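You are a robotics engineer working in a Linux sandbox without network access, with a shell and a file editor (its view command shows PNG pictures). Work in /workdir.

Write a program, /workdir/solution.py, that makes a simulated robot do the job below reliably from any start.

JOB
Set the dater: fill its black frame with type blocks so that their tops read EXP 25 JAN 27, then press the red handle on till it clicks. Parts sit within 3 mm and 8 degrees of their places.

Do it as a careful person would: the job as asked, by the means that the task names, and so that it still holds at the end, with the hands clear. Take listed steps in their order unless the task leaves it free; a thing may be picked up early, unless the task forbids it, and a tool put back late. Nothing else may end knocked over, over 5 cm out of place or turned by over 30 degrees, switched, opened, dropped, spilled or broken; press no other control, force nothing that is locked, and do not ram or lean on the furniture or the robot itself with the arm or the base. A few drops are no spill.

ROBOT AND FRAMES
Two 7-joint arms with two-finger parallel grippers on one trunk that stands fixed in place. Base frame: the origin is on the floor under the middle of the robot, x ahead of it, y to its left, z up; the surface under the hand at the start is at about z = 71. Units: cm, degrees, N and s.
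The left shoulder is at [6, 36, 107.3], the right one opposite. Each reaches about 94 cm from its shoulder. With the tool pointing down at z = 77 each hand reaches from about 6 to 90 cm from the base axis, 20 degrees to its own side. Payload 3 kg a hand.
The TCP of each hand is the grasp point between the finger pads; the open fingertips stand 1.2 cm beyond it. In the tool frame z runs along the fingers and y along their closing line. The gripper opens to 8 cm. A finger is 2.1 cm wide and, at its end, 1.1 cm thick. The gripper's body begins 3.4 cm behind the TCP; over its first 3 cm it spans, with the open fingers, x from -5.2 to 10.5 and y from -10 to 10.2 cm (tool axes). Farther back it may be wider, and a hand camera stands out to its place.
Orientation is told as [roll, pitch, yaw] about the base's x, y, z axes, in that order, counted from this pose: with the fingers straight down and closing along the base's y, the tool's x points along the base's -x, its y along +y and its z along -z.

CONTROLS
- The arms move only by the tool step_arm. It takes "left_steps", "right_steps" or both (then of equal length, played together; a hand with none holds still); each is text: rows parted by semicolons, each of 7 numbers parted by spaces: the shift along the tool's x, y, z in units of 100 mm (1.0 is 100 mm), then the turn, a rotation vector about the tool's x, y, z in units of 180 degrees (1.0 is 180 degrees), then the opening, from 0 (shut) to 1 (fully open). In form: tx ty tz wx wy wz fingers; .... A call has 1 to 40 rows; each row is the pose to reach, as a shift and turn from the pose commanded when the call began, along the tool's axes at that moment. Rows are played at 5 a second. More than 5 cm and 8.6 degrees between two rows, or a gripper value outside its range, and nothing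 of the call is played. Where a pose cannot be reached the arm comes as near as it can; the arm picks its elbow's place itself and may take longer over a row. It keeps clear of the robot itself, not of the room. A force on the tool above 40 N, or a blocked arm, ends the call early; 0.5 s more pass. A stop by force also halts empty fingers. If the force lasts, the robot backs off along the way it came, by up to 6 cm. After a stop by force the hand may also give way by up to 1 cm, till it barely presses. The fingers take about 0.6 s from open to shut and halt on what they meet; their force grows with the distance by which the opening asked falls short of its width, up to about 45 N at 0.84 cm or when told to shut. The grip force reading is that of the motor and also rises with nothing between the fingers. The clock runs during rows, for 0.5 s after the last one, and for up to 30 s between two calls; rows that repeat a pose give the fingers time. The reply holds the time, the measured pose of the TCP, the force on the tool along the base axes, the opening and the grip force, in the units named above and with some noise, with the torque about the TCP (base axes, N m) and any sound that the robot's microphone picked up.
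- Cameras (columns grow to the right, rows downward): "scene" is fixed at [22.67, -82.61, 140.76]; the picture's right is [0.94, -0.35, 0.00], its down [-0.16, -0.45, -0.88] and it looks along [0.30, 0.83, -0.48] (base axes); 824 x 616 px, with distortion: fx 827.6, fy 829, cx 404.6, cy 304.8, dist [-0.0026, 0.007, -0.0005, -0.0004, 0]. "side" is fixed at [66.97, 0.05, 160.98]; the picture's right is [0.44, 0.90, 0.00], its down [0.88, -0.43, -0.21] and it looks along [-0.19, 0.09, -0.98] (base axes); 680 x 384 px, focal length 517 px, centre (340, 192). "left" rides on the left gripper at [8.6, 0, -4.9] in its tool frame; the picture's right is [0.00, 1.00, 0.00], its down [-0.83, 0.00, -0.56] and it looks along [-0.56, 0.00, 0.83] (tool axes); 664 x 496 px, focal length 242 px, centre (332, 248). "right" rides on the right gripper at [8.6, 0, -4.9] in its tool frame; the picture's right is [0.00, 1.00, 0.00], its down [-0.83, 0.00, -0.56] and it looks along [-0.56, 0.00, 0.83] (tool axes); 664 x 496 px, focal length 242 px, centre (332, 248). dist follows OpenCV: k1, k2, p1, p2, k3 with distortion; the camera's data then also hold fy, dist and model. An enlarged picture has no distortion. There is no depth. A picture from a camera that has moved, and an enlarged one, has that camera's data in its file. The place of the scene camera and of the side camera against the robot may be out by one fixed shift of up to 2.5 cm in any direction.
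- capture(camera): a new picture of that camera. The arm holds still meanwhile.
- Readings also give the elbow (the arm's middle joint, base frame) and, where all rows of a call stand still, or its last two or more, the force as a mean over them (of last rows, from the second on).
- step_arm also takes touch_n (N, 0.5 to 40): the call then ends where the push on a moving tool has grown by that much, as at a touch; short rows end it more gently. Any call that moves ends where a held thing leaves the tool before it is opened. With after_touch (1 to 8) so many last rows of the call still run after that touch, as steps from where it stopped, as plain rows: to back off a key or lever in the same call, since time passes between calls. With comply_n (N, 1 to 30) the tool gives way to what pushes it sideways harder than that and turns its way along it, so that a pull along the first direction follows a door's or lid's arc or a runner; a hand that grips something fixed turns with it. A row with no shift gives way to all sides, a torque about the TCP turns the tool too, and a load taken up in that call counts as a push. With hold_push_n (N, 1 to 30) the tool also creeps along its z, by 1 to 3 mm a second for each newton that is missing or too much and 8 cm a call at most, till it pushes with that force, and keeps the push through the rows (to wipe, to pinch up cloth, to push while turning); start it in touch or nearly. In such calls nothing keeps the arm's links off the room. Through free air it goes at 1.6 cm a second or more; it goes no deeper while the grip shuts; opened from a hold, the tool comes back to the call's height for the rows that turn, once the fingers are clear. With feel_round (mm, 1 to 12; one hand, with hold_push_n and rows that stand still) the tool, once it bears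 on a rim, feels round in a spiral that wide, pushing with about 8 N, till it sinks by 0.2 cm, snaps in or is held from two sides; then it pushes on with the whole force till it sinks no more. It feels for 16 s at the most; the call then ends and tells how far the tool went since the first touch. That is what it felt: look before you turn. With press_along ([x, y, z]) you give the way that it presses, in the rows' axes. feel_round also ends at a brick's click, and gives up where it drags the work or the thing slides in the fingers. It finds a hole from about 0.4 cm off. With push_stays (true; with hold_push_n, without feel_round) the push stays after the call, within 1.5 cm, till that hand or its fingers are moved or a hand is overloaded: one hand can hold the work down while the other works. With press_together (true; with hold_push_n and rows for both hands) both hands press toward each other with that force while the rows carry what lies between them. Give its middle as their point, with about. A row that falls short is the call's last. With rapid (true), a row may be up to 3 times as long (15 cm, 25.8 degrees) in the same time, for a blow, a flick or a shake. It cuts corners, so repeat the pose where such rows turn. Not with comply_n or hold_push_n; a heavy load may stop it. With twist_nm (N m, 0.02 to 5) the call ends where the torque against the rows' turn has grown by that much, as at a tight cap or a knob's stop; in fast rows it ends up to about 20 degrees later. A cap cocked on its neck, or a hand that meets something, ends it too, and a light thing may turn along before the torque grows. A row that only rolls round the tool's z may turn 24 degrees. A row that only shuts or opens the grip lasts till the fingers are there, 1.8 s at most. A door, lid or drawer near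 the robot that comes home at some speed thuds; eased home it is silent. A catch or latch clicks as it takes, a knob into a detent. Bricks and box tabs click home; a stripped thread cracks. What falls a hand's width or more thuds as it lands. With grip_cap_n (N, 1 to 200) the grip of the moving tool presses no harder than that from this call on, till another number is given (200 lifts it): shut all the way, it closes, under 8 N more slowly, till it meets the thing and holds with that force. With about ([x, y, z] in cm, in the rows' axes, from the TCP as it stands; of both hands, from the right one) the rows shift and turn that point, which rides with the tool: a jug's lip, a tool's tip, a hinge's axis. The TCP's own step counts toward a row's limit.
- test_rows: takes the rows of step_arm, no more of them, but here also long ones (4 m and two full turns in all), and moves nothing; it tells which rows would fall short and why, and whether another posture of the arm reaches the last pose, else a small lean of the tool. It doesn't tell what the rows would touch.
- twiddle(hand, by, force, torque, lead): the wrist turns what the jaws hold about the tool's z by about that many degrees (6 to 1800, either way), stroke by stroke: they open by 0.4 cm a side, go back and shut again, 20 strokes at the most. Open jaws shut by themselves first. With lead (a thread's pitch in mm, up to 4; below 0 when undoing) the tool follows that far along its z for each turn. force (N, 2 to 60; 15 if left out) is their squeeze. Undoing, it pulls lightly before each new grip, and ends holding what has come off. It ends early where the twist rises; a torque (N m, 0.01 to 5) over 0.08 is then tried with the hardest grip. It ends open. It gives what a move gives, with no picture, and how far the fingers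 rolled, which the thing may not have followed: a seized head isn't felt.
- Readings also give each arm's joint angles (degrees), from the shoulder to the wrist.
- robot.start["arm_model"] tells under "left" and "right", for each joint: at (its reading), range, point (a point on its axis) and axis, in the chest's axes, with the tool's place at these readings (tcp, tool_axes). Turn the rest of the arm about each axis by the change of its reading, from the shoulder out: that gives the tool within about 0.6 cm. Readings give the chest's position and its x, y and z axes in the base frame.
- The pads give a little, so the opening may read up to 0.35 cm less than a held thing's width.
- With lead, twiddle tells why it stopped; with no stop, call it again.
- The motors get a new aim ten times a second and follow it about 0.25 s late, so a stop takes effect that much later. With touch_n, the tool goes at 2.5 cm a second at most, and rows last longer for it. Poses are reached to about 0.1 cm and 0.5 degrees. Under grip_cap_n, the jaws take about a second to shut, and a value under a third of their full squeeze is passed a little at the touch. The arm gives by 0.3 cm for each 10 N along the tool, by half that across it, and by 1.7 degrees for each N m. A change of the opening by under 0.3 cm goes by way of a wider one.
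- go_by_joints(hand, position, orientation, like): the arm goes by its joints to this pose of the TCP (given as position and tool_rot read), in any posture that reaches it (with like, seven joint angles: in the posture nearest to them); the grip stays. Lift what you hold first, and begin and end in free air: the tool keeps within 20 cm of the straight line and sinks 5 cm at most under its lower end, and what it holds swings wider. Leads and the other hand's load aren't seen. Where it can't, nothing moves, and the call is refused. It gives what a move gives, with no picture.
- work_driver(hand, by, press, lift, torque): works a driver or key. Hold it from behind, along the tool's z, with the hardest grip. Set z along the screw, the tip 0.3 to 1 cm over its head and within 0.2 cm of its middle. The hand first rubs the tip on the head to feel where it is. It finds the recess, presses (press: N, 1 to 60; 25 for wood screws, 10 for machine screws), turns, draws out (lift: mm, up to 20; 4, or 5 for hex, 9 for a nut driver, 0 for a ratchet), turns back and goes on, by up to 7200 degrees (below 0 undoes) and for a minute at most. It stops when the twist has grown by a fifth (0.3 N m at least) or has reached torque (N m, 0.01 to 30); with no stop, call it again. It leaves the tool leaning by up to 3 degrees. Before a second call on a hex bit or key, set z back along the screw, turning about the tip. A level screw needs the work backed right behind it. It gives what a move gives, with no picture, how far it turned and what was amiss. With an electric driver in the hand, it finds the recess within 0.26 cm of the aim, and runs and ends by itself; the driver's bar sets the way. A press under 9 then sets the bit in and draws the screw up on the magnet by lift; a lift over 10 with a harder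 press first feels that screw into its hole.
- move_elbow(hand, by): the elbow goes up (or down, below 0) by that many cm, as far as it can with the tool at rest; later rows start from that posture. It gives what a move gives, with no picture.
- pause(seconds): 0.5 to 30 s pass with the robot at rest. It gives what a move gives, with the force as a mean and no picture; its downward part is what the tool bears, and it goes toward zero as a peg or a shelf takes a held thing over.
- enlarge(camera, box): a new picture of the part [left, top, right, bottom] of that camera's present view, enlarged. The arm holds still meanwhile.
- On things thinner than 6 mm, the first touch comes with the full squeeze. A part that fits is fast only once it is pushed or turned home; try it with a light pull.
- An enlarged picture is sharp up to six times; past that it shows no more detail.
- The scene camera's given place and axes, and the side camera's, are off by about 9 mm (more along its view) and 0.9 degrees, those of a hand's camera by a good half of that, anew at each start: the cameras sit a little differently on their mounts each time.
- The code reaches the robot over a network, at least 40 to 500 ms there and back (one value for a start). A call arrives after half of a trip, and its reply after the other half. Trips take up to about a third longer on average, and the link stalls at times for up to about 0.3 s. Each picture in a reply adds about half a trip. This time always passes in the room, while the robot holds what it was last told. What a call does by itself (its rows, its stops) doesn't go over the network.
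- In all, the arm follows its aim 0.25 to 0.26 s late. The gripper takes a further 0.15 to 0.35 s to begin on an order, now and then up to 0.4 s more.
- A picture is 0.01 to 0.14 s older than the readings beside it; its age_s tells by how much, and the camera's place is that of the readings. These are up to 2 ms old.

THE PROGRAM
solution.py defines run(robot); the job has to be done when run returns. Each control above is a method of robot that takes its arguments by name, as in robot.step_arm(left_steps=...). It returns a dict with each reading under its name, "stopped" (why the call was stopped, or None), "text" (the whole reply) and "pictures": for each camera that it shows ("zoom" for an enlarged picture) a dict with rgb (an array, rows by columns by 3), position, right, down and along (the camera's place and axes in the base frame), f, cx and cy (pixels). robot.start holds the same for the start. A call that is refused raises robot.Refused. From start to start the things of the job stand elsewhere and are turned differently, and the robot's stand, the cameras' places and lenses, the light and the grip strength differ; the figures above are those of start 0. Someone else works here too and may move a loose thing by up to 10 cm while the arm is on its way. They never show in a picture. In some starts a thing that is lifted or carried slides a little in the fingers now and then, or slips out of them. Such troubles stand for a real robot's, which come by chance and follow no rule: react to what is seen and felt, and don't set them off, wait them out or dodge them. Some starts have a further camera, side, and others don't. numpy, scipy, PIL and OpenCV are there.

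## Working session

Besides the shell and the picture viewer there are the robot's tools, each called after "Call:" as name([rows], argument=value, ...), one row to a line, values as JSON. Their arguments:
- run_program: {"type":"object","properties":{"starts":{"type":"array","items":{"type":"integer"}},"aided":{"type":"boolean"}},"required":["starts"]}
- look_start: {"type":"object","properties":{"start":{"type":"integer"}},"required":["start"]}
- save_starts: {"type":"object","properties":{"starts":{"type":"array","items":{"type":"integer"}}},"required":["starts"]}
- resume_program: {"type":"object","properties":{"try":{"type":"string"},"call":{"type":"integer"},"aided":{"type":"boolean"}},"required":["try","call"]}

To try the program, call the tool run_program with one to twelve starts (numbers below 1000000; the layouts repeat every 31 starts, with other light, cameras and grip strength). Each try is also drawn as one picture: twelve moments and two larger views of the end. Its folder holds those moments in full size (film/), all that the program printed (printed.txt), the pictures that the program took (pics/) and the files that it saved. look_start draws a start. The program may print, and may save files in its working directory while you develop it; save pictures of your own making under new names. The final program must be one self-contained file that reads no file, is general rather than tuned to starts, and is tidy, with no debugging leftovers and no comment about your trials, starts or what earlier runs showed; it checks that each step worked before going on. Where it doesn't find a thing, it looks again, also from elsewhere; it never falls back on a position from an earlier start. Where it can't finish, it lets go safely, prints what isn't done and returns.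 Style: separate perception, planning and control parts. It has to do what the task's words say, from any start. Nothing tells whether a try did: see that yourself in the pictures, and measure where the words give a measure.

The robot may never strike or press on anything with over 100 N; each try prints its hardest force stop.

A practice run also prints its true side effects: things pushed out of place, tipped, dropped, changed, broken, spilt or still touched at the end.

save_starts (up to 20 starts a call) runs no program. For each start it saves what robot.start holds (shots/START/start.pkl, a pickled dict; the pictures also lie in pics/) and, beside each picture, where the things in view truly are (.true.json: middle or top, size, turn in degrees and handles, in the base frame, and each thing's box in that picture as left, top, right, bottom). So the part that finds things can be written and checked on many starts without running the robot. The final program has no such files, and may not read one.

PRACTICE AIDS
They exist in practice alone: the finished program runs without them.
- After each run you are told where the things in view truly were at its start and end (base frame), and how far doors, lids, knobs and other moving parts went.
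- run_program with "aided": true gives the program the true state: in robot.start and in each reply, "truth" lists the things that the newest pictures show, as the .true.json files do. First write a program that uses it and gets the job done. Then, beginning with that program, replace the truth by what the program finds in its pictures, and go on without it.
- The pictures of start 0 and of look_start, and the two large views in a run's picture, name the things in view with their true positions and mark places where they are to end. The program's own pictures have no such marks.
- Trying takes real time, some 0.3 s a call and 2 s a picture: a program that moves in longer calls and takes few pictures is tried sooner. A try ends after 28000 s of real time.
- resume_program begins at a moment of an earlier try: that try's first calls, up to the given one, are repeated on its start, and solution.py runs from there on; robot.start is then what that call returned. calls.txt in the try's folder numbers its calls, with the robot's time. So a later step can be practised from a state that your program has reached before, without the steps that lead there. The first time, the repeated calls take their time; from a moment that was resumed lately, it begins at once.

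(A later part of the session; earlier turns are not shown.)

```bash
cd /workdir && cat src/c_labels.py; cat dev/hooks.py dev/x_drop.py dev/pics.py
```

```text
# ======================================================================================
# Perception
# ======================================================================================


class Mount:
    """How a hand camera truly sits, as against the place that its pictures tell."""

    def __init__(self):
        self.error = np.eye(4)
        self.doubt = np.inf  # in cm


class View:
    """One picture of a hand camera."""

    def __init__(self, picture, mount):
        self.rgb = np.asarray(picture["rgb"], np.float32)
        self.mount = mount
        axes = np.column_stack([picture["right"], picture["down"], picture["along"]])
        self.told = make_pose(Rotation.from_matrix(axes).as_matrix(), picture["position"])
        self.f = float(picture["f"])
        self.centre = np.array([picture["cx"], picture["cy"]], float) - 0.5
        self.size = np.array(self.rgb.shape[1::-1])
        self.lens = np.array([[self.f, 0, self.centre[0]], [0, self.f, self.centre[1]], [0, 0, 1]])
        self.grey = np.ascontiguousarray(self.rgb[..., 1])

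    @property
    def pose(self):
        return self.told @ self.mount.error

    def project(self, points):
        pose = self.pose
        local = (np.asarray(points) - pose[:3, 3]) @ pose[:3, :3]
        return self.f * local[..., :2] / np.maximum(local[..., 2:], 1e-3) + self.centre

    def holds(self, pixels, margin=0):
        return np.all((pixels >= margin) & (pixels <= self.size - 1 - margin), axis=-1)

    def on_plane(self, pixels, height):
        """The points at this height that these pixels show."""
        pose = self.pose
        flat = (np.asarray(pixels, float) - self.centre) / self.f
        rays = flat @ pose[:3, :2].T + pose[:3, 2]
        return pose[:3, 3] + rays * (height - pose[2, 3]) / np.minimum(rays[..., 2:], -1e-3)

    def redness(self):
        red, green, blue = cv2.split(cv2.GaussianBlur(self.rgb, (0, 0), 0.7))
        return (red - 2 * green + blue) / (red + green + blue + 30)

    def brownness(self):
        red, _, blue = cv2.split(cv2.GaussianBlur(self.rgb, (0, 0), 0.7))
        return (red - blue) / (red + blue + 30)


def sample(image, pixels):
    pixels = np.asarray(pixels, np.float32)
    return cv2.remap(image, pixels, None, cv2.INTER_LINEAR, borderMode=cv2.BORDER_REPLICATE)


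def through(homography, points):
    mapped = points @ homography[:, :2].T + homography[:, 2]
    return mapped[..., :2] / mapped[..., 2:]


def standardised(rows):
    return unit(rows - rows.mean(axis=-1, keepdims=True))


# ---- Type blocks ---------------------------------------------------------------------

PIXELS_PER_GRAIN = 6
BETWEEN_PADS = 1.7  # the depth of a held label that the pads never hide
PLAY_IN_PADS = (0.12, 0.05, 0.4, 0.6, 2.0, 0.6)  # across, along the closing line, down


@dataclass
class Sighting:
    """A block's top in one picture: its text and the pixels of its key points."""

    view: View
    text: str
    pixels: np.ndarray
    weights: np.ndarray
    misfit: float

    def residuals(self, pose):
        """How badly this pose of the block explains the sighting, in standard errors."""
        seen = self.view.project(place_points(pose, key_points(self.text)))
        return self.weights @ (seen - self.pixels).ravel()

    @property
    def resolution(self):
        """Pixels to the cm, in the direction that has the fewest; less if glare spoils them."""
        points = key_points(self.text)[:, :2]
        linear = np.linalg.lstsq(points - points.mean(0), self.pixels, rcond=None)[0]
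        return np.linalg.svd(linear)[1][-1] * (1.0 if self.misfit < 0.13 else 0.3)


def key_points(text):
    x = bar_length(block_width(text)) / 2
    return np.array([[-x, 0.9, 0], [x, 0.9, 0], [x, -0.85, 0], [-x, -0.85, 0]])


@lru_cache(None)
def label_grid(width, step):
    x, y = int((width / 2 - 0.08) / step), int((BLOCK_DEPTH / 2 - 0.08) / step)
    return np.stack(np.meshgrid(np.arange(-x, x + 1), np.arange(-y, y + 1)), axis=-1) * step


@lru_cache(None)
def label_print(text, step, blur):
    """The type and the red bar on the label's grid, each from 0 to 1."""
    half = bar_length(block_width(text)) / 2
    low, high = BAR_Y - BAR_THICKNESS / 2, BAR_Y + BAR_THICKNESS / 2
    bar = [np.array([[-half, low], [half, low], [half, high], [-half, high]])]
    glyph = [np.array([pair.split(",") for pair in outline.split()], float) / 100
             for outline in GLYPHS[text].split("/")]
    layers = []
    for outlines in (glyph, bar):
        canvas = np.zeros((800, 800), np.uint8)
        cv2.fillPoly(canvas, [np.int32(np.round((line * 200 + 400) * 16)) for line in outlines],
                     1, shift=4)
        soft = cv2.GaussianBlur(np.float32(canvas), (0, 0), blur * 200)
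        layers.append(sample(soft, label_grid(block_width(text), step) * 200 + 400))
    return layers


@lru_cache(None)
def slant_trials(width):
    """Maps from a label to the axes of its bar, for all the slants it may be seen at."""
    maps = np.array([[[1, ratio * shear, -BAR_Y * ratio * shear],
                      [0, ratio, -BAR_Y * ratio], [0, 0, 1]]
                     for ratio in np.geomspace(0.33, 2.7, 19)
                     for shear in np.linspace(-1.3, 1.3, 23)])
    points = label_grid(width, 0.1).reshape(-1, 2)
    return maps, np.array([through(each, points) for each in maps])


def red_bars(view):
    """The middle and the length, as a vector, of each narrow red patch."""
    redness = view.redness()
    redness -= np.clip(np.median(redness), -0.03, 0.03)
    bars = []
    for level in (0.12, 0.06, 0.22):
        _, patches, stats, middles = cv2.connectedComponentsWithStats(np.uint8(redness > level))
        areas = stats[:, cv2.CC_STAT_AREA]
        for index in [i for i in np.argsort(-areas) if i > 0 and 12 <= areas[i] < 12000][:30]:
            spread, axes = np.linalg.eigh(np.cov(np.nonzero(patches == index)[::-1]))
            span, middle = axes[:, 1] * np.sqrt(12 * spread[1]), middles[index]
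            length = np.linalg.norm(span)
            known = any(np.linalg.norm(middle - other) < 0.1 * length
                        and abs(np.linalg.norm(reach) / length - 1) < 0.1 for other, reach in bars)
            if spread[1] > 2.5 * spread[0] and not known:
                bars.append((middle, span))
    return bars


def smoothed(grey, homography, blur):
    """The picture, blurred by about that many cm of the label."""
    scale = np.sqrt(abs(np.linalg.det(homography[:2, :2]))) / abs(homography[2, 2])
    return cv2.GaussianBlur(grey, (0, 0), float(np.clip(scale * blur, 0.3, 12)))


def guess_labels(grey, middle, span):
    """The likeliest texts above a red bar, each with a rough map into the picture."""
    best = {}
    for width, sign in product((1.4, 2.8), (1, -1)):
        x = sign * span / bar_length(width)
        bar_axes = np.array([[x[0], x[1], middle[0]], [x[1], -x[0], middle[1]], [0, 0, 1]])
        maps, points = slant_trials(width)
        seen = standardised(sample(smoothed(grey, bar_axes, 0.05), through(bar_axes, points)))
        for text in (text for text in GLYPHS if block_width(text) == width):
            scores = seen @ standardised(-sum(label_print(text, 0.1, 0.07)).ravel())
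            if scores.max() > best.get(text, (0.55,))[0]:
                best[text] = scores.max(), bar_axes @ maps[scores.argmax()]
    ranked = sorted(best, key=lambda text: -best[text][0])
    return [(text, best[text][1]) for text in ranked[:3]]


def align_label(grey, text, homography, step, blur, freedoms, depth):
    """Fits the print to the picture, allowing for uneven light, shaded rims and blur.

    Only a strip of that depth along the text counts.
    Returns the map from label to picture, the share of the contrast left unexplained
    and the spread of the map's entries.
    """
    grid = label_grid(block_width(text), step)
    strip = np.abs(grid[:, 0, 1]) < depth / 2
    grid, glyph, bar = (each[strip] for each in (grid, *label_print(text, step, blur)))
    dy, dx = np.gradient(glyph + bar, step)
    (dxy, dxx), dyy = np.gradient(dx, step), np.gradient(dy, step, axis=0)
    x, y = grid[..., 0], grid[..., 1]
    radial = dx * x + dy * y
    rims = [np.exp((side - side.max()) / 0.08) * along ** power
            for side, along in ((x, y), (-x, y), (y, x), (-y, x)) for power in range(3)]
    light = [np.ones_like(x), x, y, x * x, x * y, y * y] + rims
    paint = [glyph, bar, glyph * x, glyph * y, bar * x, dxx, dxy, dyy, np.hypot(dx, dy)]
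    motion = [dx * x, dx * y, dx, dy * x, dy * y, dy, -radial * x, -radial * y][:freedoms]
    terms = np.stack(paint + light + motion, axis=-1).reshape(x.size, -1)
    solver = np.linalg.pinv(terms)
    image = smoothed(grey, homography, 0.8 * blur)
    for _ in range(12):
        seen = sample(image, through(homography, grid)).ravel()
        weights = solver @ seen
        if weights[0] > -3:
            return homography, np.inf, None
        change = np.zeros(9)
        change[:freedoms] = weights[-freedoms:] / weights[0]
        size = np.abs(change).max()
        change *= min(1.0, 0.15 / max(size, 1e-9))
        homography = homography @ np.linalg.inv(np.eye(3) + change.reshape(3, 3))
        if size < 3e-4:
            break
    printed = terms[:, :len(paint)] @ weights[:len(paint)]
    noise = np.std(seen - terms @ weights)
    spread = solver[-freedoms:] * PIXELS_PER_GRAIN * noise / weights[0]
    return homography, noise / np.std(printed) + size, spread


def make_sighting(view, text, homography, misfit, spread):
    points = key_points(text)[:, :2]
    pixels = through(homography, points)
    nudged = [through(homography @ (np.eye(3) + nudge.reshape(3, 3)), points)
              for nudge in 1e-5 * np.eye(9)[:8]]
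    errors = (np.array(nudged) - pixels).reshape(8, 8).T / 1e-5 @ spread
    covariance = errors @ errors.T + 0.3 ** 2 * np.tile(np.eye(2), (4, 4)) + 0.05 ** 2 * np.eye(8)
    return Sighting(view, text, pixels, np.linalg.inv(np.linalg.cholesky(covariance)), misfit)


def fit_label(view, text, homography, tolerance, depth=BLOCK_DEPTH):
    """The sighting of this text, from a rough map into the picture, or None."""
    homography, misfit, _ = align_label(view.grey, text, homography, 0.07, 0.09, 6, depth)
    if misfit < 0.65:
        homography, misfit, spread = align_label(view.grey, text, homography, 0.03, 0.05, 8, depth)
        if misfit < tolerance and view.holds(through(homography, key_points(text)[:, :2]), 2).all():
            return make_sighting(view, text, homography, misfit, spread)
    return None


def read_labels(view):
    """All the block tops that a picture shows."""
    found = []
    for middle, span in red_bars(view):
        if all(cv2.pointPolygonTest(np.float32(each.pixels), tuple(middle), True) < -2
               for each in found):
            trials = [fit_label(view, text, homography, 0.25)
                      for text, homography in guess_labels(view.grey, middle, span)]
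            found += sorted(filter(None, trials), key=lambda each: each.misfit)[:1]
    return found


def follow_label(view, text, pose):
    """The sighting of a block that is expected close to this pose, or None."""
    step, slack = 0.05, 34
    homography = view.lens @ (np.linalg.inv(view.pose) @ pose)[:3, [0, 1, 3]]
    printed = -sum(label_print(text, step, 0.07))
    rows, columns = np.array(printed.shape) // 2 + slack
    grid = np.stack(np.meshgrid(np.arange(-columns, columns + 1), np.arange(-rows, rows + 1)), -1)
    seen = sample(smoothed(view.grey, homography, 0.05), through(homography, grid * step))
    scores = cv2.matchTemplate(*(image - cv2.GaussianBlur(image, (0, 0), 5)
                                 for image in (np.log(seen + 10), printed)), cv2.TM_CCOEFF_NORMED)
    peaks = np.argwhere(scores == ndimage.maximum_filter(scores, 7))
    for y, x in (peaks[np.argsort(-scores[tuple(peaks.T)])[:5]] - slack) * step:
        start = homography @ [[1, 0, x], [0, 1, y], [0, 0, 1]]
        sighting = fit_label(view, text, start, 0.3, BETWEEN_PADS)
        if sighting:
            return sighting
    return None


def label_pose(sighting, likely_up=UP):
    """The pose of a block from one sighting of its top."""
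    view, points = sighting.view, key_points(sighting.text)
    _, turns, shifts, _ = cv2.solvePnPGeneric(points, sighting.pixels, view.lens, None,
                                              flags=cv2.SOLVEPNP_IPPE)
    fits = []
    for rvec, shift in zip(turns, shifts):
        start = view.pose @ make_pose(cv2.Rodrigues(rvec)[0], shift.ravel())

        def residuals(six):
            pose = start @ small_pose(six)
            lean = pose[:3, 2] - likely_up
            return np.r_[sighting.residuals(pose), 3 * lean / np.sqrt(lean @ lean + 0.03)]

        fit = least_squares(residuals, np.zeros(6), method="lm")
        fits.append((fit.cost, start @ small_pose(fit.x)))
    return min(fits, key=lambda fit: fit[0])[1]


def held_label_pose(view, text, expected, tool):
    """The pose of a block between the pads, or None. They let it slide down or swivel."""
    closing, middle = tool[:3, 1], tool[:3, 3] + 0.3 * tool[:3, 2]
    across = unit(np.cross(closing, UP))
    axes = make_pose(np.c_[across, closing, np.cross(across, closing)], middle)

    def moved(six):
        return axes @ small_pose(six * PLAY_IN_PADS) @ np.linalg.inv(axes) @ expected

    def residuals(six, sighting):
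        return np.r_[0.5 * sighting.residuals(moved(six)), 2 * np.arcsinh(six / 2)]

    followed = follow_label(view, text, expected)
    for sighting in [followed] if followed else read_labels(view):
        if sighting.text == text:
            fit = least_squares(residuals, np.zeros(6), method="lm", args=(sighting,))
            if fit.cost < 60 and is_near(moved(fit.x), expected, 2.0, 50):
                return moved(fit.x)
    return None


# ---------------- development hooks ----------------
import pickle as _pk, time as _tm, traceback as _tb
np.set_printoptions(precision=2, suppress=True, linewidth=200)
_OUT = open('log.txt', 'w'); _ST = {'t': 0, 'truth': [], 'n': 0}; _PICS = []
_N = {'exp': 'EXP', 'two': '2', 'five': '5', 'jan': 'JAN', 'seven': '7', 'one': '1', 'jun': 'JUN', 'three': '3'}
def _log(*a): print('%6.1f' % _ST['t'], *a, file=_OUT, flush=True)
def _p(T): return '[%.2f %.2f %.2f | %.1f t%.1f]' % (*T[:3, 3], yaw_and_lean(T[:3, :3])[0], tilt_of(T))
def _tp(T): return '[%.2f %.2f %.2f | %.1f l%.1f]' % (*T[:3, 3], yaw_and_lean(T[:3, :3] @ TOOL_DOWN)[0], lean_of(T))
def _true(name, pose):
    c = pose[:3, 3] + pose[:3, 2] * (1.2 if name == HANDLE else -1.5)
    T = [t for t in _ST['truth'] if (t['name'] == 'dater handle' if name == HANDLE else _N.get(t['name'].split()[0]) == name)]
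    if not T: return ''
    t = min(T, key=lambda t: np.linalg.norm(c - t['centre']))
    return ' err%s yaw%.1f tilt %s' % (c - t['centre'], wrap(heading(pose[:3, 0]) - t['yaw']), t['tilt'])
class _Robot:
    def __init__(s, r): s.r = r; s.start = r.start; s.Refused = r.Refused
    def __getattr__(s, k):
        def f(**kw):
            r = getattr(s.r, k)(**kw); _ST['n'] += 1
            _ST['t'] = r.get('time', _ST['t'])
            if k in ('capture', 'enlarge'):
                _ST['truth'] = r.get('truth') or []; _ST['pic'] = _ST['n']
            if k == 'test_rows' and 'every row is in reach' not in r['text']: _log('   TEST', r['text'][:300].replace('\n', ' / '))
            if k == 'step_arm':
                ex = [l[:110] for l in r['text'].split('\n') if l and not l.startswith(('left', 'right', 'chest', 'time', 'stops so far'))]
                if 'passed its limit' in r['text']: _log('!! FORCE STOP #%d' % _ST['n'])
                h = 'left' if 'left_steps' in kw else 'right'
                _ST['q'] = r[h + '_joint angles']; _ST['text'] = ex
                if ex or 'hold_push_n' in kw: _log('   #%d' % _ST['n'], {a: b for a, b in kw.items() if 'steps' not in a and a != 'press_along'}, r[h + '_position'], r[h + '_wrist_force'], r[h + '_finger_gap'], ex)
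            return r
        return f
def _wrap(cls, name, before=None, after=None):
    old = getattr(cls, name)
    def new(self, *a, **k):
        if before: _log(before(self, *a, **k))
        try: r = old(self, *a, **k)
        except (Setback, Dropped, Unfinished) as e:
            if not hasattr(e, 'said'): e.said = 1; _log('!!', type(e).__name__, e, 'in', name)
            raise
        if after: _log(after(self, r, *a, **k))
        return r
    setattr(cls, name, new)
_pl = Arm.play
def _play(s, poses, *a, **k):
    r = _pl(s, poses, *a, **k)
    if not r and not s.stopped and 'hold_push_n' not in k: _log('!! short #%d' % _ST['n'], _tp(poses[-1]), _tp(s.pose), len(poses), _ST['q'], _ST['text'][-1:])
    return r
Arm.play = _play
_wrap(Arm, 'play'); _wrap(Arm, 'travel'); _wrap(Arm, 'glide'); _wrap(Job, 'pick'); _wrap(Job, 'reach_for'); _wrap(Job, 'drag', before=lambda s, p, g: '!! drag %s -> %s' % (_p(p.pose), _p(g))); _wrap(Job, 'fit'); _wrap(Job, 'put_down')
_wrap(Arm, 'grip', after=lambda s, r, h, *a: '  grip %s gap %.2f at %s' % (h.name, s.gap, _tp(s.pose)))
_wrap(Lookout, 'calibrate', after=lambda s, r, *a: 'calibrated %s doubt %.3f mount %s %s z %s' % (s.arm.side, s.arm.mount.doubt, s.arm.mount.error[:3, 3], turn_vector(s.arm.mount.error[:3, :3]), np.array([b.pose[2, 3] for b in r])))
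_wrap(Lookout, 'first_survey', after=lambda s, r: 'table %.2f frame %s\n' % (s.scene.table, _p(s.scene.frame)) + '\n'.join('       %s %s res %.0f' % (b.name, _p(b.pose), b.resolution) for b in s.scene.parts))
_wrap(Lookout, 'glance', after=lambda s, r, p: '  glance#%d %s %s %s res %.0f%s' % (_ST['pic'], p.name, 'seen' if r else 'MISSED', _p(p.pose), p.resolution, _true(p.name, p.pose)))
_wrap(Lookout, 'search', before=lambda s, n, p: '!! search %s near %s' % (n, p), after=lambda s, r, n, p: '   found#%d %s' % (_ST['pic'], [_p(b.pose) for b in s.scene.named(n)]))
_wrap(Lookout, 'measure_frame', after=lambda s, r, g: 'measure_frame#%d %s %s' % (_ST['pic'], r, r and _p(s.scene.frame)))
_wrap(Lookout, 'read_row', after=lambda s, r: 'row %s %s' % (r, [np.round((np.linalg.inv(s.scene.seat(k)) @ s.scene.seated(k).pose)[:3, 3], 2).tolist() for k in range(6) if s.scene.seated(k)]))
_ch = Lookout.check_hold
def _check(s):
    h = s.arm.hold; old = h.pose; _ch(s); d = h.pose @ np.linalg.inv(old)
    _log('  hold#%d' % _ST['pic'], 'MISSED' if h.pose is old else 'moved %s %s' % (h.pose[:3, 3] - old[:3, 3], turn_vector(d[:3, :3]).round(1)), _p(s.arm.held_pose()), _true(h.part.name, s.arm.held_pose()))
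Lookout.check_hold = _check
_wrap(Job, 'bring', before=lambda s, k: '== %s %s' % (name_for(k), k))
_wrap(Job, 'plan', after=lambda s, r, p, k: '  plan %s cost %.1f %s open %.1f tool %s grasp %s goal %s' % ('final' if r.final else 'STOPOVER', r.cost, 'fitter' if r.reach is s.fitter.reach else 'HELPER', r.opening, _tp(p.pose @ r.grasp), r.grasp[:3, 3], _p(r.goal)))
_wrap(Job, 'sink_block', before=lambda s, seat: '  touch at %s' % (np.linalg.inv(seat) @ s.arm.held_pose())[:3, 3], after=lambda s, r, seat: '  in %s %s' % (r if r else 'NO!!', (np.linalg.inv(seat) @ s.arm.held_pose())[:3, 3]))
_wrap(Job, 'press_handle', before=lambda s, seat: '  touch at %s' % (np.linalg.inv(seat) @ s.arm.held_pose())[:3, 3], after=lambda s, r, seat: '  on %s heard %s %s' % (r if r else 'NO!!', s.arm.clicked, (np.linalg.inv(seat) @ s.arm.held_pose())[:3, 3]))
_plan = Job.plan
def _plan_dump(s, part, pocket):
    try: return _plan(s, part, pocket)
    finally:
        if tilt_of(part.pose) > 20: _ST['d'] = _ST.get('d', 0) + 1; _pk.dump(dict(table=s.scene.table, frame=s.scene.frame, bare=s.scene.bare, parts=[(p.name, p.pose) for p in s.scene.parts], part=s.scene.parts.index(part), pocket=pocket), open('scene%d.pkl' % _ST['d'], 'wb'))
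Job.plan = _plan_dump
_run = run
def run(robot):
    t0 = _tm.time()
    try: _run(_Robot(robot))
    except Exception: _log('!! CRASH', _tb.format_exc()); raise
    _log('end calls', _ST['n'], 'real %.0f cpu %.0f' % (_tm.time() - t0, _tm.process_time()))


# ---- sabotage: lets parts fall on the way ----
_carry = Job.carry; _SAB = {'done': set(), 'rng': None}
DROPS, LEANS, HANDLE_P = 1, (0, 25, 35, 45), 0.7
def _sab_carry(s, tool):
    arm = s.arm; part = arm.hold.part
    if _SAB['rng'] is None: _SAB['rng'] = np.random.default_rng(int(abs(s.scene.frame[0, 3] * 1e4)))
    rng = _SAB['rng']
    if id(part) not in _SAB['done'] and not _SAB.get('busy') and distance(tool, arm.pose) > 6:
        _SAB['done'].add(id(part)); _SAB.setdefault('keep', []).append(part)
        if (rng.random() < HANDLE_P and not _SAB.get('h')) if part.name == HANDLE else (_SAB.get('n', 0) < DROPS and _SAB.get('last') != _SAB.get('pocket')):
            _SAB['n'] = _SAB.get('n', 0) + 1; _SAB['last'] = _SAB.get('pocket'); _SAB['h'] = part.name == HANDLE
            floor = s.scene.floor(part); arm.rise(floor)
            route = arm.reach.route(arm.aim, tool, arm.points(), floor, CARRY_STEP); i = int(rng.uniform(0.1, 1.0) * len(route))
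            lean = 0 if part.name == HANDLE else rng.choice(LEANS); at = route[i]
            for _ in range(10):
                T = make_pose(turn(lean * direction(rng.uniform(0, 360))) @ at[:3, :3], at[:3, 3])
                if arm.reach.cost(raised(T, arm.points(), floor)) < 1: break
            else: T = at
            with suppress(Setback): arm.travel(T, floor)
            _log('!! SABOTAGE lean', lean, _p(arm.held_pose()))
            arm.hold = None; arm.set_opening(5.0)
            raise Dropped('sabotage')
    _carry(s, tool)
Job.carry = _sab_carry
_bring = Job.bring
def _sab_bring(s, pocket):
    _SAB['pocket'] = name_for(pocket), pocket; _bring(s, pocket)
Job.bring = _sab_bring
_search = Lookout.search
def _sab_search(s, name, place):
    s.arm.picture()
    _log('   TRUE', [(t['centre'], t['yaw'], t['tilt']) for t in _ST['truth'] if (t['name'] == 'dater handle' if name == HANDLE else _N.get(t['name'].split()[0]) == name)])
    _search(s, name, place)
Lookout.search = _sab_search
import sys,json,glob,os; import numpy as np, cv2
def path(run,n):
    d=glob.glob(f'/workdir/runs/{run}*')[0] if not os.path.isdir(f'/workdir/runs/{run}') else f'/workdir/runs/{run}'
    calls=[int(l.split()[0]) for l in open(d+'/calls.txt') if l.split()[-1] in('enlarge','capture')]
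    fs=[f for f in sorted(glob.glob(d+'/pics/*.png')) if not os.path.basename(f).startswith('000')]
    return fs[calls.index(n)]
def load(run,n):
    f=path(run,n); p=json.load(open(f[:-4]+'.json')); p['rgb']=cv2.imread(f)[:,:,::-1]; return p
def mount(S,run,side='left'):
    import re
    l=[l for l in open(f'/workdir/runs/{run}/log.txt') if 'calibrated '+side in l][0]
    v=np.array(' '.join(re.findall(r'\[(.*?)\]',l)[:2]).split(),float); m=S.Mount(); m.error=S.small_pose(v); return m
if __name__=='__main__':
    ims=[]; run=None
    for a in sys.argv[1:]:
        if 'start' in a: run=a; continue
        im=cv2.resize(cv2.imread(path(run,int(a))),(400,300),interpolation=cv2.INTER_AREA); cv2.putText(im,run[4:]+' #'+a,(4,16),0,.5,(0,255,255),1); ims.append(im)
    w=min(4,len(ims)); ims+=[ims[0]*0]*(-len(ims)%w)
    cv2.imwrite('/workdir/dev/t1.png',np.vstack([np.hstack(ims[i:i+w]) for i in range(0,len(ims),w)]))
```

View /workdir/dev/t1.png

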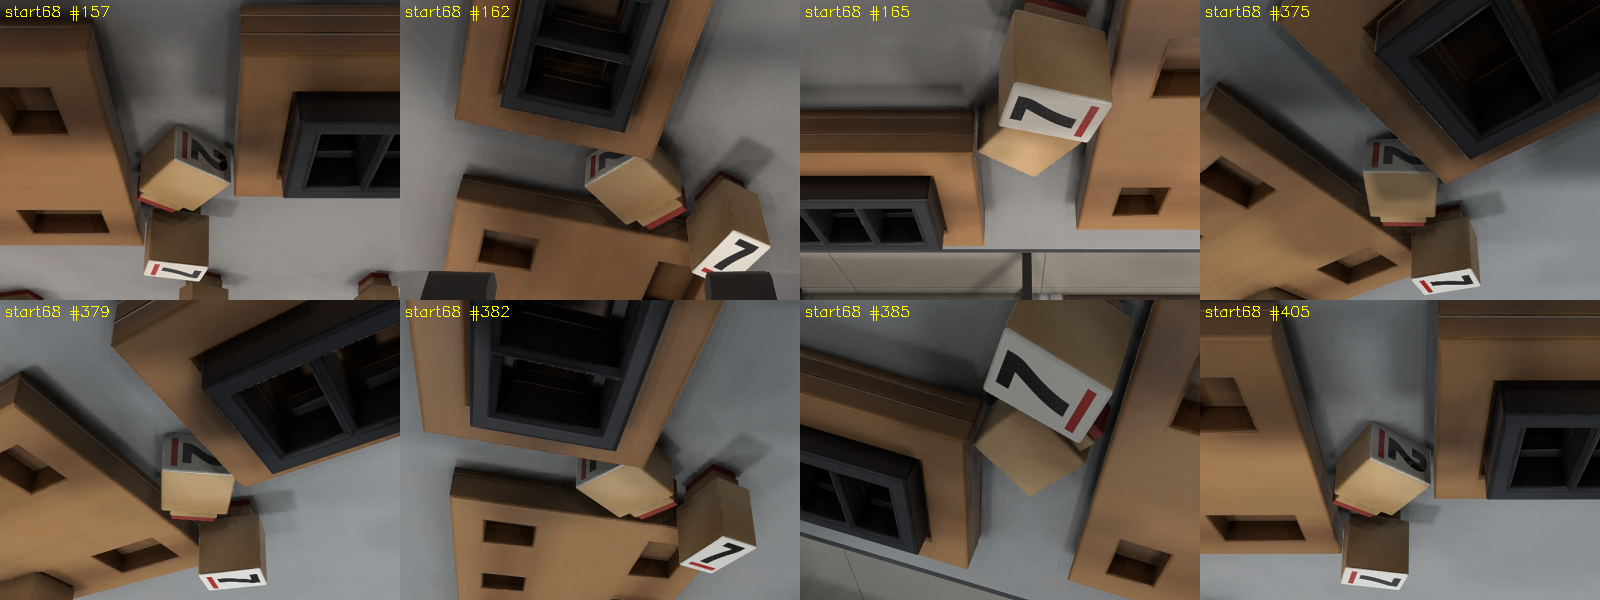

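```bash
cd /workdir && ls runs | tail -12; grep -n -A60 SABOTAGE runs/027_start68/log.txt | cut -c1-210 | head -90
```

```text
025_start44
026_start32
026_start33
026_start36
027_start62
027_start65
027_start66
027_start67
027_start68
027_start69
027_start71
027_start75
18:  91.7 !! SABOTAGE lean 25 [55.24 18.98 80.81 | -33.9 t25.1]
19-  93.5 !! Dropped sabotage in fit
20-  93.5    TRUE [([71.6, 11.3, 72.5], 32.0, 0), ([57.0, 11.3, 72.5], 43.0, 104)]
21-  93.5 !! search 2 near [55.12 19.09 80.87]
22-  98.1    found#60 ['[71.67 11.29 74.04 | 32.1 t0.0]', '[56.51 12.76 72.16 | -42.9 t103.5]']
23- 103.5   glance#63 2 seen [56.56 12.74 72.10 | -43.3 t103.9] res 34 err[ 0.02  0.06 -0.04] yaw-0.4 tilt 104
24- 118.5   plan STOPOVER cost 32.2 fitter open 0.0 tool [56.90 11.73 74.93 | -75.0 l0.0] grasp [ 2.2  -1.18 -1.72] goal [50.19 19.10 72.10 | -43.3 t103.9]
25- 124.8   glance#76 2 seen [56.56 12.74 72.10 | -43.3 t103.9] res 34 err[ 0.02  0.06 -0.04] yaw-0.4 tilt 104
26- 132.1 !! drag [56.56 12.74 72.10 | -43.3 t103.9] -> [50.19 19.10 72.10 | -43.3 t103.9]
27- 137.2    #81 {'hold_push_n': 3} [51.37, 17.2, 73.22] [0.2, 0.0, -0.7] 0.0 []
28- 139.2   glance#83 2 MISSED [50.19 19.10 72.10 | -43.3 t103.9] res 0 err[-6.74  5.72  0.76] yaw125.6 tilt 90
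29- 143.6   glance#87 2 MISSED [50.19 19.10 72.10 | -43.3 t103.9] res 0 err[-6.74  5.72  0.76] yaw125.6 tilt 90
30- 147.9   glance#90 2 MISSED [50.19 19.10 72.10 | -43.3 t103.9] res 0 err[-6.74  5.72  0.76] yaw125.6 tilt 90
31- 153.0   glance#93 2 MISSED [50.19 19.10 72.10 | -43.3 t103.9] res 0 err[-6.74  5.72  0.76] yaw125.6 tilt 90
32- 157.7   glance#96 2 MISSED [57.14 13.58 71.74 | -82.2 t90.0] res 8 err[-0.06  0.09  0.04] yaw164.8 tilt 90
33- 163.2   glance#99 2 seen [57.19 13.52 71.74 | -81.5 t90.0] res 11 err[0.01 0.04 0.04] yaw-157.0 tilt 90
34- 181.5   plan STOPOVER cost 47.3 HELPER open 3.4 tool [57.41 12.04 72.70 | 98.5 l0.0] grasp [ 0.96 -0.   -1.5 ] goal [65.50 12.50 71.74 | -160.0 t90.0]
35- 216.9 calibrated right doubt 0.048 mount [ 0.25  0.09 -0.95] [ 0.49  0.01 -0.27] z [74.03 74.04]
36- 223.4   glance#128 2 MISSED [57.19 13.52 71.74 | -81.5 t90.0] res 11 err[0.01 0.04 0.04] yaw-157.0 tilt 90
37- 233.5   glance#134 2 seen [57.10 13.56 71.74 | -81.7 t90.0] res 10 err[-0.08  0.08  0.04] yaw-8.9 tilt 90
38- 247.8    #140 {'touch_n': 4.0} [57.36, 12.1, 73.39] [-0.8, 0.5, 0.8] 3.38 ['stopped in row 21 (right hand): the force on the tool changed by as much as was asked; the commanded pose now ']
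39- 249.3    #142 {'touch_n': 4.0} [57.38, 12.09, 73.4] [-0.3, 0.2, 1.0] 3.38 ['stopped in row 2 (right hand): the force on the tool changed by as much as was asked; the commanded pose now l']
40- 249.3 !! Setback the fingers met something on their way down in reach_for
41- 271.6   glance#157 2 MISSED [57.10 13.56 71.74 | -81.7 t90.0] res 10 err[-0.08  0.08  0.04] yaw-8.9 tilt 90
42- 284.7   glance#162 2 MISSED [57.10 13.56 71.74 | -81.7 t90.0] res 10 err[-0.08  0.08  0.04] yaw-8.9 tilt 90
43- 292.1   glance#165 2 MISSED [57.10 13.56 71.74 | -81.7 t90.0] res 10 err[-0.08  0.08  0.04] yaw-8.9 tilt 90
44- 295.9   glance#168 2 seen [71.55 11.39 74.04 | 32.2 t0.0] res 41 err[-0.05  0.09  0.04] yaw0.2 tilt 0
45- 295.9   plan final cost 0.0 fitter open 3.4 tool [71.55 11.39 73.84 | 32.2 l0.0] grasp [ 0.   0.  -0.2] goal [64.59 23.53 74.63 | -135.0 t0.0]
46- 312.1   glance#176 2 seen [71.65 11.32 74.04 | 32.1 t0.0] res 42 err[0.05 0.02 0.04] yaw0.1 tilt 0
47- 320.9   grip 2 gap 2.11 at [71.85 11.17 73.84 | 32.0 l0.2]
48- 334.4   hold#189 moved [0.08 0.05 0.11] [-0.1 -0.8 -0.1] [64.76 23.55 77.84 | -135.1 t0.9]  err[ 0.04 -0.07 -0.06] yaw-0.1 tilt 0
49- 339.7    #193 {'touch_n': 4.0} [64.47, 23.47, 75.47] [-0.3, 0.0, -0.3] 2.11 ['stopped in row 11 (left hand): the force on the tool changed by as much as was asked; the commanded pose now l']
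50- 341.7   touch at [-0.01 -0.07  0.17]
51- 341.7   hold#196 moved [ 0.03  0.01 -0.07] [-0.   0.4 -0.2] [64.58 23.59 74.88 | -134.9 t0.4]  err[ 0.08  0.01 -0.02] yaw0.1 tilt 1
52- 341.7   in True [-0.04 -0.06  0.25]
53- 345.5   glance#199 2 seen [64.63 23.56 74.56 | -134.6 t0.8] res 42 err[ 0.13 -0.06 -0.04] yaw0.4 tilt 0
54- 345.5 == 5 2
55- 350.4   glance#203 5 seen [65.08 5.32 74.04 | -78.2 t0.0] res 47 err[0.18 0.02 0.04] yaw-0.2 tilt 0
56- 350.4   plan final cost 1.4 fitter open 3.4 tool [65.14 5.03 73.84 | -78.2 l0.0] grasp [ 0.3  0.  -0.2] goal [63.31 22.25 74.63 | -135.0 t0.0]
57- 358.2   glance#206 5 seen [65.03 5.35 74.04 | -78.3 t0.0] res 43 err[0.13 0.05 0.04] yaw-0.3 tilt 0
58- 367.3   grip 5 gap 2.08 at [65.17 5.17 73.96 | -78.3 l0.2]
59- 376.2   hold#217 moved [0.03 0.08 0.08] [-0.3 -0.7  0.1] [63.21 22.20 78.04 | -134.8 t0.6]  err[ 0.09 -0.01  0.04] yaw0.2 tilt 0
60- 381.9   touch at [0.   0.06 0.23]
61- 381.9   hold#222 moved [ 0.01 -0.03 -0.01] [-0.1  0.1 -0.3] [63.34 22.24 74.87 | -134.9 t0.2]  err[ 0.15  0.04 -0.03] yaw0.1 tilt 1
62- 381.9   in True [-0.01  0.03  0.24]
63- 385.8   glance#225 5 seen [63.32 22.23 74.54 | -135.1 t0.8] res 41 err[ 0.1   0.01 -0.06] yaw-0.1 tilt 0
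64- 385.8 == 2 4
65- 385.8    TRUE [([64.6, 23.5, 73.1], -135.0, 0), ([57.4, 12.0, 71.7], -83.0, 90)]
66- 385.8 !! search 2 near None
67- 397.2    found#233 ['[64.66 23.51 74.55 | -134.1 t0.8]', '[57.44 13.27 71.23 | -82.0 t89.8]']
68- 400.9   glance#236 2 seen [57.21 13.52 71.74 | -81.8 t90.0] res 11 err[0.03 0.04 0.04] yaw8.9 tilt 90
69- 419.2   plan STOPOVER cost 47.6 fitter open 3.4 tool [57.43 12.04 72.70 | -81.8 l0.0] grasp [ 0.96  0.   -1.5 ] goal [67.00 11.00 71.74 | -100.0 t90.0]
70- 430.5   glance#249 2 seen [57.21 13.52 71.74 | -81.8 t90.0] res 11 err[0.03 0.04 0.04] yaw8.9 tilt 90
71- 438.8    #253 {'touch_n': 4.0} [57.53, 12.12, 73.4] [-0.3, 0.4, 0.5] 3.37 ['stopped in row 21 (left hand): the force on the tool changed by as much as was asked; the commanded pose now l']
72- 440.3    #255 {'touch_n': 4.0} [57.55, 12.13, 73.4] [-0.6, -0.3, 0.7] 3.36 ['stopped in row 2 (left hand): the force on the tool changed by as much as was asked; the commanded pose now li']
73- 440.3 !! Setback the fingers met something on their way down in reach_for
74- 465.6   glance#270 2 seen [57.20 13.54 71.74 | -81.6 t90.0] res 11 err[0.02 0.06 0.04] yaw-179.9 tilt 90
75- 484.0   plan STOPOVER cost 47.9 HELPER open 3.4 tool [57.42 12.06 72.70 | 98.4 l0.0] grasp [ 0.96 -0.   -1.5 ] goal [65.50 8.00 71.74 | -100.0 t90.0]
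76- 503.3   glance#287 2 MISSED [57.20 13.54 71.74 | -81.6 t90.0] res 11 err[0.02 0.06 0.04] yaw-179.9 tilt 90
77- 513.5   glance#293 2 seen [57.12 13.51 71.74 | -82.1 t90.0] res 10 err[-0.07  0.02  0.04] yaw-173.7 tilt 90
78- 527.5    #299 {'touch_n': 4.0} [57.3, 12.02, 73.4] [-0.7, 1.0, 0.6] 3.38 ['stopped in row 21 (right hand): the force on the tool changed by as much as was asked; the commanded pose now ']
```

```bash
cd /workdir && cat runs/026_start33/printed.txt | tail -5; grep -n '!!' runs/026_start33/log.txt | cut -c1-200 | head; tail -22 runs/026_start33/log.txt | cut -c1-200; ls runs/026_start33; cat dev/t_scene.py
```

```text
Stopped because there is no way to get hold of the JAN block. Not done: setting the JAN block, pressing the handle on.
71: 288.5 !! Setback the fingers did not close squarely on the part in grip
78: 351.3 !! search JAN near [89.08  7.29 73.98]
81: 368.2 !! Unfinished there is no way to get hold of the JAN block in plan
 237.3   hold#168 moved [ 0.08 -0.01  0.54] [-0.8 -0.4 -0. ] [76.93 14.78 77.44 | -135.1 t1.0]  err[0.04 0.06 0.04] yaw-0.1 tilt 1
 242.1    #172 {'touch_n': 4.0} [76.92, 14.67, 75.31] [-1.1, 0.0, -0.8] 2.12 ['stopped in row 14 (left hand): the force on the tool changed by as much as was asked; the commanded pose now l']
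 242.1   touch at [-0.02  0.02  0.06]
 242.1   hold#173 moved [ 0.04 -0.03 -0.01] [-0.2  0.1 -0.1] [76.97 14.79 74.64 | -134.9 t0.4]  err[0.08 0.1  0.04] yaw0.1 tilt 0
 242.1   in True [-0.06 -0.01  0.07]
 245.3   glance#176 EXP seen [76.99 14.78 74.65 | -135.0 t0.3] res 43 err[0.09 0.08 0.05] yaw-0.0 tilt 0
 245.3 == JAN 3
 248.6   glance#180 JAN seen [89.08 7.30 73.98 | 120.3 t0.0] res 53 err[-0.02  0.1  -0.02] yaw0.3 tilt 0
 265.8   plan STOPOVER cost 22.1 fitter open 4.7 tool [89.08 7.30 73.78 | -179.7 l50.0] grasp [ 0.   0.  -0.2] goal [82.00 24.50 73.98 | 120.0 t0.0]
 278.0   glance#195 JAN seen [89.08 7.29 73.98 | 120.3 t0.0] res 62 err[-0.02  0.09 -0.02] yaw0.3 tilt 0
 288.5 !! Setback the fingers did not close squarely on the part in grip
 308.6   glance#217 JAN seen [89.10 7.42 73.98 | 119.9 t0.0] res 64 err[-0.    0.12 -0.02] yaw-0.1 tilt 0
 323.3   plan STOPOVER cost 22.2 fitter open 4.7 tool [89.10 7.42 74.13 | 161.9 l40.0] grasp [0.   0.   0.15] goal [82.00 23.00 73.98 | -160.0 t0.0]
 335.4   glance#232 JAN MISSED [89.10 7.42 73.98 | 119.9 t0.0] res 64 err[-5.8  -7.68 -0.02] yaw-0.1 tilt 0
 340.1   glance#236 JAN MISSED [89.10 7.42 73.98 | 119.9 t0.0] res 64 err[-5.8  -7.68 -0.02] yaw-0.1 tilt 0
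 347.4   glance#241 JAN MISSED [89.10 7.42 73.98 | 119.9 t0.0] res 64 err[-5.8  -7.68 -0.02] yaw-0.1 tilt 0
 351.3   glance#244 JAN MISSED [89.10 7.42 73.98 | 119.9 t0.0] res 64 err[-5.8  -7.68 -0.02] yaw-0.1 tilt 0
 351.3 !! search JAN near [89.08  7.29 73.98]
 354.7    found#248 ['[94.94 15.21 73.98 | 119.5 t0.0]']
 357.2   glance#251 JAN seen [94.88 15.21 73.98 | 119.5 t0.0] res 64 err[-0.02  0.11 -0.02] yaw-0.5 tilt 0
 368.2 !! Unfinished there is no way to get hold of the JAN block in plan
 368.2 end calls 261 real 342 cpu 85
calls.txt
film
film.png
log.txt
pics
printed.txt
solution.py
import sys,pickle,time,glob; sys.path.insert(0,'/workdir/dev'); import build; S=build.module(); import numpy as np, cv2
np.set_printoptions(precision=1,suppress=True)
L=S.Reach(np.array([6,36,107.3]),-45); R=S.Reach(np.array([6,-36,107.3]),45)
def load(f):
    d=pickle.load(open(f,'rb')); sc=S.Scene(); sc.table,sc.frame,sc.bare=d['table'],d['frame'],d['bare']; sc.parts=[S.Part(*p) for p in d['parts']]
    return sc,sc.parts[d['part']],d['pocket']
def draw(sc,part,tools=(),k=8):
    ob=S.Obstacles(sc,part); im=np.full(ob.clutter.shape+(3,),230,np.uint8); im[ob.clutter]=(120,120,120); im[ob.heights>sc.table+.1]=(60,60,200); im[ob.heights>sc.table+4]=(0,200,255)
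    cv2.fillConvexPoly(im,ob.footprint(S.place_points(part.pose,part.corners())),(0,160,0))
    for T in tools:
        p=S.place_points(T,S.gripper_points(3.4))
        for q in p: cv2.circle(im,tuple(int(v) for v in (q[:2]-ob.corner)/ob.CELL),2,(255,0,0) if q[2]<sc.table+3 else (255,200,100),-1)
    return im[::-1][100:750,100:750]
if __name__=='__main__':
    cv2.imwrite('/workdir/dev/t2.png',np.hstack([cv2.resize(draw(*load(f)[:2]),(520,520),interpolation=cv2.INTER_AREA) for f in sys.argv[1:]]))
```

```bash
cd /workdir && grep -n -A26 'SABOTAGE' runs/027_start62/log.txt | tail -40 | cut -c1-200; echo; grep -n -A16 'SABOTAGE' runs/027_start75/log.txt | tail -18 | cut -c1-200; python3 dev/pics.py 027_start62 315 318 321 324 327 330 333 336 2>&1 | tail -1; grep -n 'capture\|enlarge' runs/027_start62/calls.txt | awk -F: '{print $2}' | awk '$1>305{printf "%s:%s ",$1,substr($NF,1,1)}'
```

```text
34- 162.5   glance#111 2 seen [81.86 29.12 73.95 | 20.0 t0.0] res 44 err[-0.04 -0.08 -0.05] yaw-0.0 tilt 0
35- 170.5   grip 2 gap 2.13 at [81.79 29.11 73.79 | 20.2 l0.1]
36- 182.8   hold#124 moved [-0.13 -0.09 -0.05] [0.  0.3 0.2] [71.31 23.50 78.04 | -135.1 t0.3]  err[-0.09  0.    0.04] yaw-0.1 tilt 0
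37- 187.0    #128 {'touch_n': 4.0} [71.65, 23.46, 75.5] [0.5, 0.6, 0.3] 2.13 ['stopped in row 9 (left hand): the force on the tool changed by as much as was asked; the commanded pose now li']
38- 188.3    #130 {'touch_n': 4.0} [71.7, 23.47, 75.49] [0.5, -0.1, 0.4] 2.13 ['stopped in row 3 (left hand): the force on the tool changed by as much as was asked; the commanded pose now li']
39- 188.3   touch at [0.02 0.09 1.16]
40- 189.9    #131 {'hold_push_n': 7} [71.62, 23.53, 74.69] [-2.8, 1.8, 8.0] 2.13 []
41- 189.9   hold#132 moved [-0.07  0.05  0.04] [-0.  -0.4  0. ] [71.40 23.37 74.87 | -135.2 t0.3]  err[-0.1  -0.04 -0.03] yaw-0.2 tilt 0
42- 189.9   in True [0.11 0.04 0.33]
43- 193.7   glance#135 2 seen [71.44 23.33 74.56 | -135.5 t0.6] res 42 err[-0.17 -0.08 -0.04] yaw0.5 tilt 0
44- 193.7 == 5 2
45- 197.9   glance#139 5 seen [57.12 15.51 73.95 | -50.9 t0.0] res 48 err[-0.08 -0.09 -0.05] yaw0.1 tilt 0
--
108: 426.5 !! SABOTAGE lean 0 [73.05 17.24 77.57 | 34.5 t0.1]
109- 428.1 !! Dropped sabotage in fit
110- 428.1    TRUE [([75.3, 14.5, 72.6], -143.0, 94)]
111- 428.1 !! search handle near [73.04 17.23 80.73]
112- 431.4    found#315 ['[73.91 15.49 73.27 | 36.6 t2.4]']
113- 436.6   glance#318 handle seen [74.63 15.10 72.30 | 36.8 t22.1] res 0 err[-0.4   0.24  0.82] yaw179.9 tilt 94
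114- 436.6   plan final cost 1.7 fitter open 4.7 tool [75.34 14.16 75.28 | -53.2 l17.1] grasp [0.   0.03 3.2 ] goal [69.54 21.56 75.05 | 45.0 t0.0]
115- 443.6   glance#321 handle seen [72.65 14.05 70.76 | 37.0 t5.5] res 0 err[-2.59 -0.54 -0.64] yaw180.0 tilt 94
116- 450.4   glance#325 handle seen [74.13 15.15 73.00 | 36.4 t19.5] res 0 err[-0.93  0.34  1.53] yaw179.5 tilt 94
117- 450.4   plan final cost 0.9 fitter open 4.7 tool [74.78 14.31 76.01 | -53.6 l19.5] grasp [0.  0.  3.2] goal [69.54 21.56 75.05 | 45.0 t0.0]
118- 456.9   glance#328 handle seen [72.73 14.03 70.49 | 37.0 t6.7] res 0 err[-2.49 -0.59 -0.91] yaw180.0 tilt 94
119- 463.2   glance#332 handle seen [74.11 15.19 72.98 | 36.5 t19.3] res 0 err[-0.95  0.38  1.52] yaw179.5 tilt 94
120- 463.2   plan final cost 0.8 fitter open 4.7 tool [74.76 14.36 76.00 | -53.5 l19.3] grasp [0.  0.  3.2] goal [69.54 21.56 75.05 | 45.0 t0.0]
121- 469.8   glance#335 handle seen [76.16 16.68 70.79 | 36.6 t7.6] res 0 err[ 0.97  2.07 -0.62] yaw179.7 tilt 94
122- 476.2   glance#339 handle seen [74.61 15.17 72.42 | 36.7 t15.3] res 0 err[-0.5   0.42  0.97] yaw179.7 tilt 94
123- 476.2   plan final cost 0.6 fitter open 4.7 tool [75.12 14.51 75.50 | -53.3 l15.3] grasp [0.  0.  3.2] goal [69.54 21.56 75.05 | 45.0 t0.0]
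124- 483.1   glance#342 handle seen [72.93 14.43 71.59 | 37.0 t4.5] res 0 err[-2.31 -0.14  0.18] yaw180.0 tilt 94
125- 490.2   glance#346 handle seen [74.11 15.12 72.98 | 36.4 t21.1] res 0 err[-0.93  0.28  1.5 ] yaw179.5 tilt 94
126- 490.2   plan final cost 1.3 fitter open 4.7 tool [74.82 14.22 75.97 | -53.6 l21.1] grasp [0.  0.  3.2] goal [69.54 21.56 75.05 | 45.0 t0.0]
127- 497.1   glance#349 handle seen [72.53 13.77 69.87 | 37.1 t7.2] res 0 err[-2.7  -0.86 -1.54] yaw-179.9 tilt 94
128- 503.9   glance#353 handle seen [74.11 15.16 72.97 | 36.6 t16.9] res 0 err[-0.98  0.38  1.52] yaw179.6 tilt 94
129- 503.9   plan final cost 0.7 fitter open 4.7 tool [74.68 14.42 76.03 | -53.4 l16.9] grasp [0.  0.  3.2] goal [69.54 21.56 75.05 | 45.0 t0.0]
130- 510.6   glance#356 handle seen [73.07 14.60 71.60 | 36.9 t7.4] res 0 err[-2.14 -0.03  0.19] yaw179.9 tilt 94
131- 518.1   glance#360 handle seen [74.61 15.12 72.36 | 37.2 t17.0] res 0 err[-0.49  0.33  0.91] yaw-179.9 tilt 94
132- 518.1   plan final cost 0.7 fitter open 4.7 tool [75.15 14.36 75.42 | -52.8 l17.0] grasp [0.  0.  3.2] goal [69.54 21.56 75.05 | 45.0 t0.0]
133- 524.5   glance#363 handle seen [72.81 14.25 71.17 | 37.0 t5.6] res 0 err[-2.43 -0.35 -0.24] yaw180.0 tilt 94
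134- 531.5   glance#367 handle seen [74.09 15.16 73.00 | 36.5 t20.4] res 0 err[-0.95  0.33  1.52] yaw179.5 tilt 94

--
113: 393.9 !! SABOTAGE lean 0 [68.58 9.60 78.24 | 39.6 t0.2]
114- 395.6 !! Dropped sabotage in fit
115- 395.6    TRUE [([73.9, 4.3, 72.6], -132.0, 94)]
116- 395.6 !! search handle near [68.55  9.65 81.35]
117- 398.8    found#294 ['[72.70 5.35 73.09 | 49.0 t17.8]']
118- 403.2   glance#297 handle seen [73.33 4.97 72.39 | 47.9 t18.5] res 0 err[-0.28  0.42  0.93] yaw180.0 tilt 94
119- 403.2   plan final cost 2.3 fitter open 4.7 tool [74.06 4.33 75.44 | -42.1 l8.5] grasp [0.   0.05 3.2 ] goal [66.17 11.04 75.08 | 45.0 t0.0]
120- 409.7   glance#300 handle seen [73.55 5.52 71.23 | 47.8 t16.2] res 0 err[-0.59  1.46 -0.22] yaw179.7 tilt 94
121- 418.2   glance#304 handle seen [73.34 5.03 72.43 | 47.7 t13.7] res 0 err[-0.34  0.55  0.99] yaw179.7 tilt 94
122- 418.2   plan final cost 1.3 fitter open 4.7 tool [73.91 4.57 75.54 | -42.3 l8.7] grasp [0.   0.03 3.2 ] goal [66.17 11.04 75.08 | 45.0 t0.0]
123- 424.3   glance#307 handle seen [72.86 4.87 71.43 | 48.0 t17.3] res 0 err[-1.3   0.81 -0.03] yaw180.0 tilt 94
124- 431.6   glance#311 handle seen [73.30 4.99 72.42 | 48.0 t15.0] res 0 err[-0.36  0.49  0.98] yaw-180.0 tilt 94
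125- 431.6   plan final cost 1.6 fitter open 4.7 tool [73.91 4.46 75.52 | -42.0 l10.0] grasp [0.   0.03 3.2 ] goal [66.17 11.04 75.08 | 45.0 t0.0]
126- 438.1   glance#314 handle seen [73.41 5.42 71.31 | 47.8 t16.7] res 0 err[-0.73  1.37 -0.14] yaw179.7 tilt 94
127- 445.7   glance#318 handle seen [73.32 5.04 72.42 | 47.8 t14.5] res 0 err[-0.35  0.55  0.99] yaw179.8 tilt 94
128- 445.7   plan final cost 1.5 fitter open 4.7 tool [73.91 4.54 75.53 | -42.2 l9.5] grasp [0.   0.03 3.2 ] goal [66.17 11.04 75.08 | 45.0 t0.0]
129- 451.9   glance#321 handle seen [73.28 5.36 71.43 | 47.9 t17.7] res 0 err[-0.88  1.31 -0.02] yaw179.8 tilt 94
ValueError: 324 is not in list
311:c 315:c 318:e 321:e 325:e 328:e 332:e 335:e 339:e 342:e 346:e 349:e 353:e 356:e 360:e 363:e 367:e 370:e 374:e 377:e 381:e 384:e 388:e 391:e 395:e 398:e 402:e 405:e 
```

```bash
cd /workdir && python3 dev/pics.py 027_start62 315 318 321 325 027_start75 294 297 300 304
```

```text
(no output)
```

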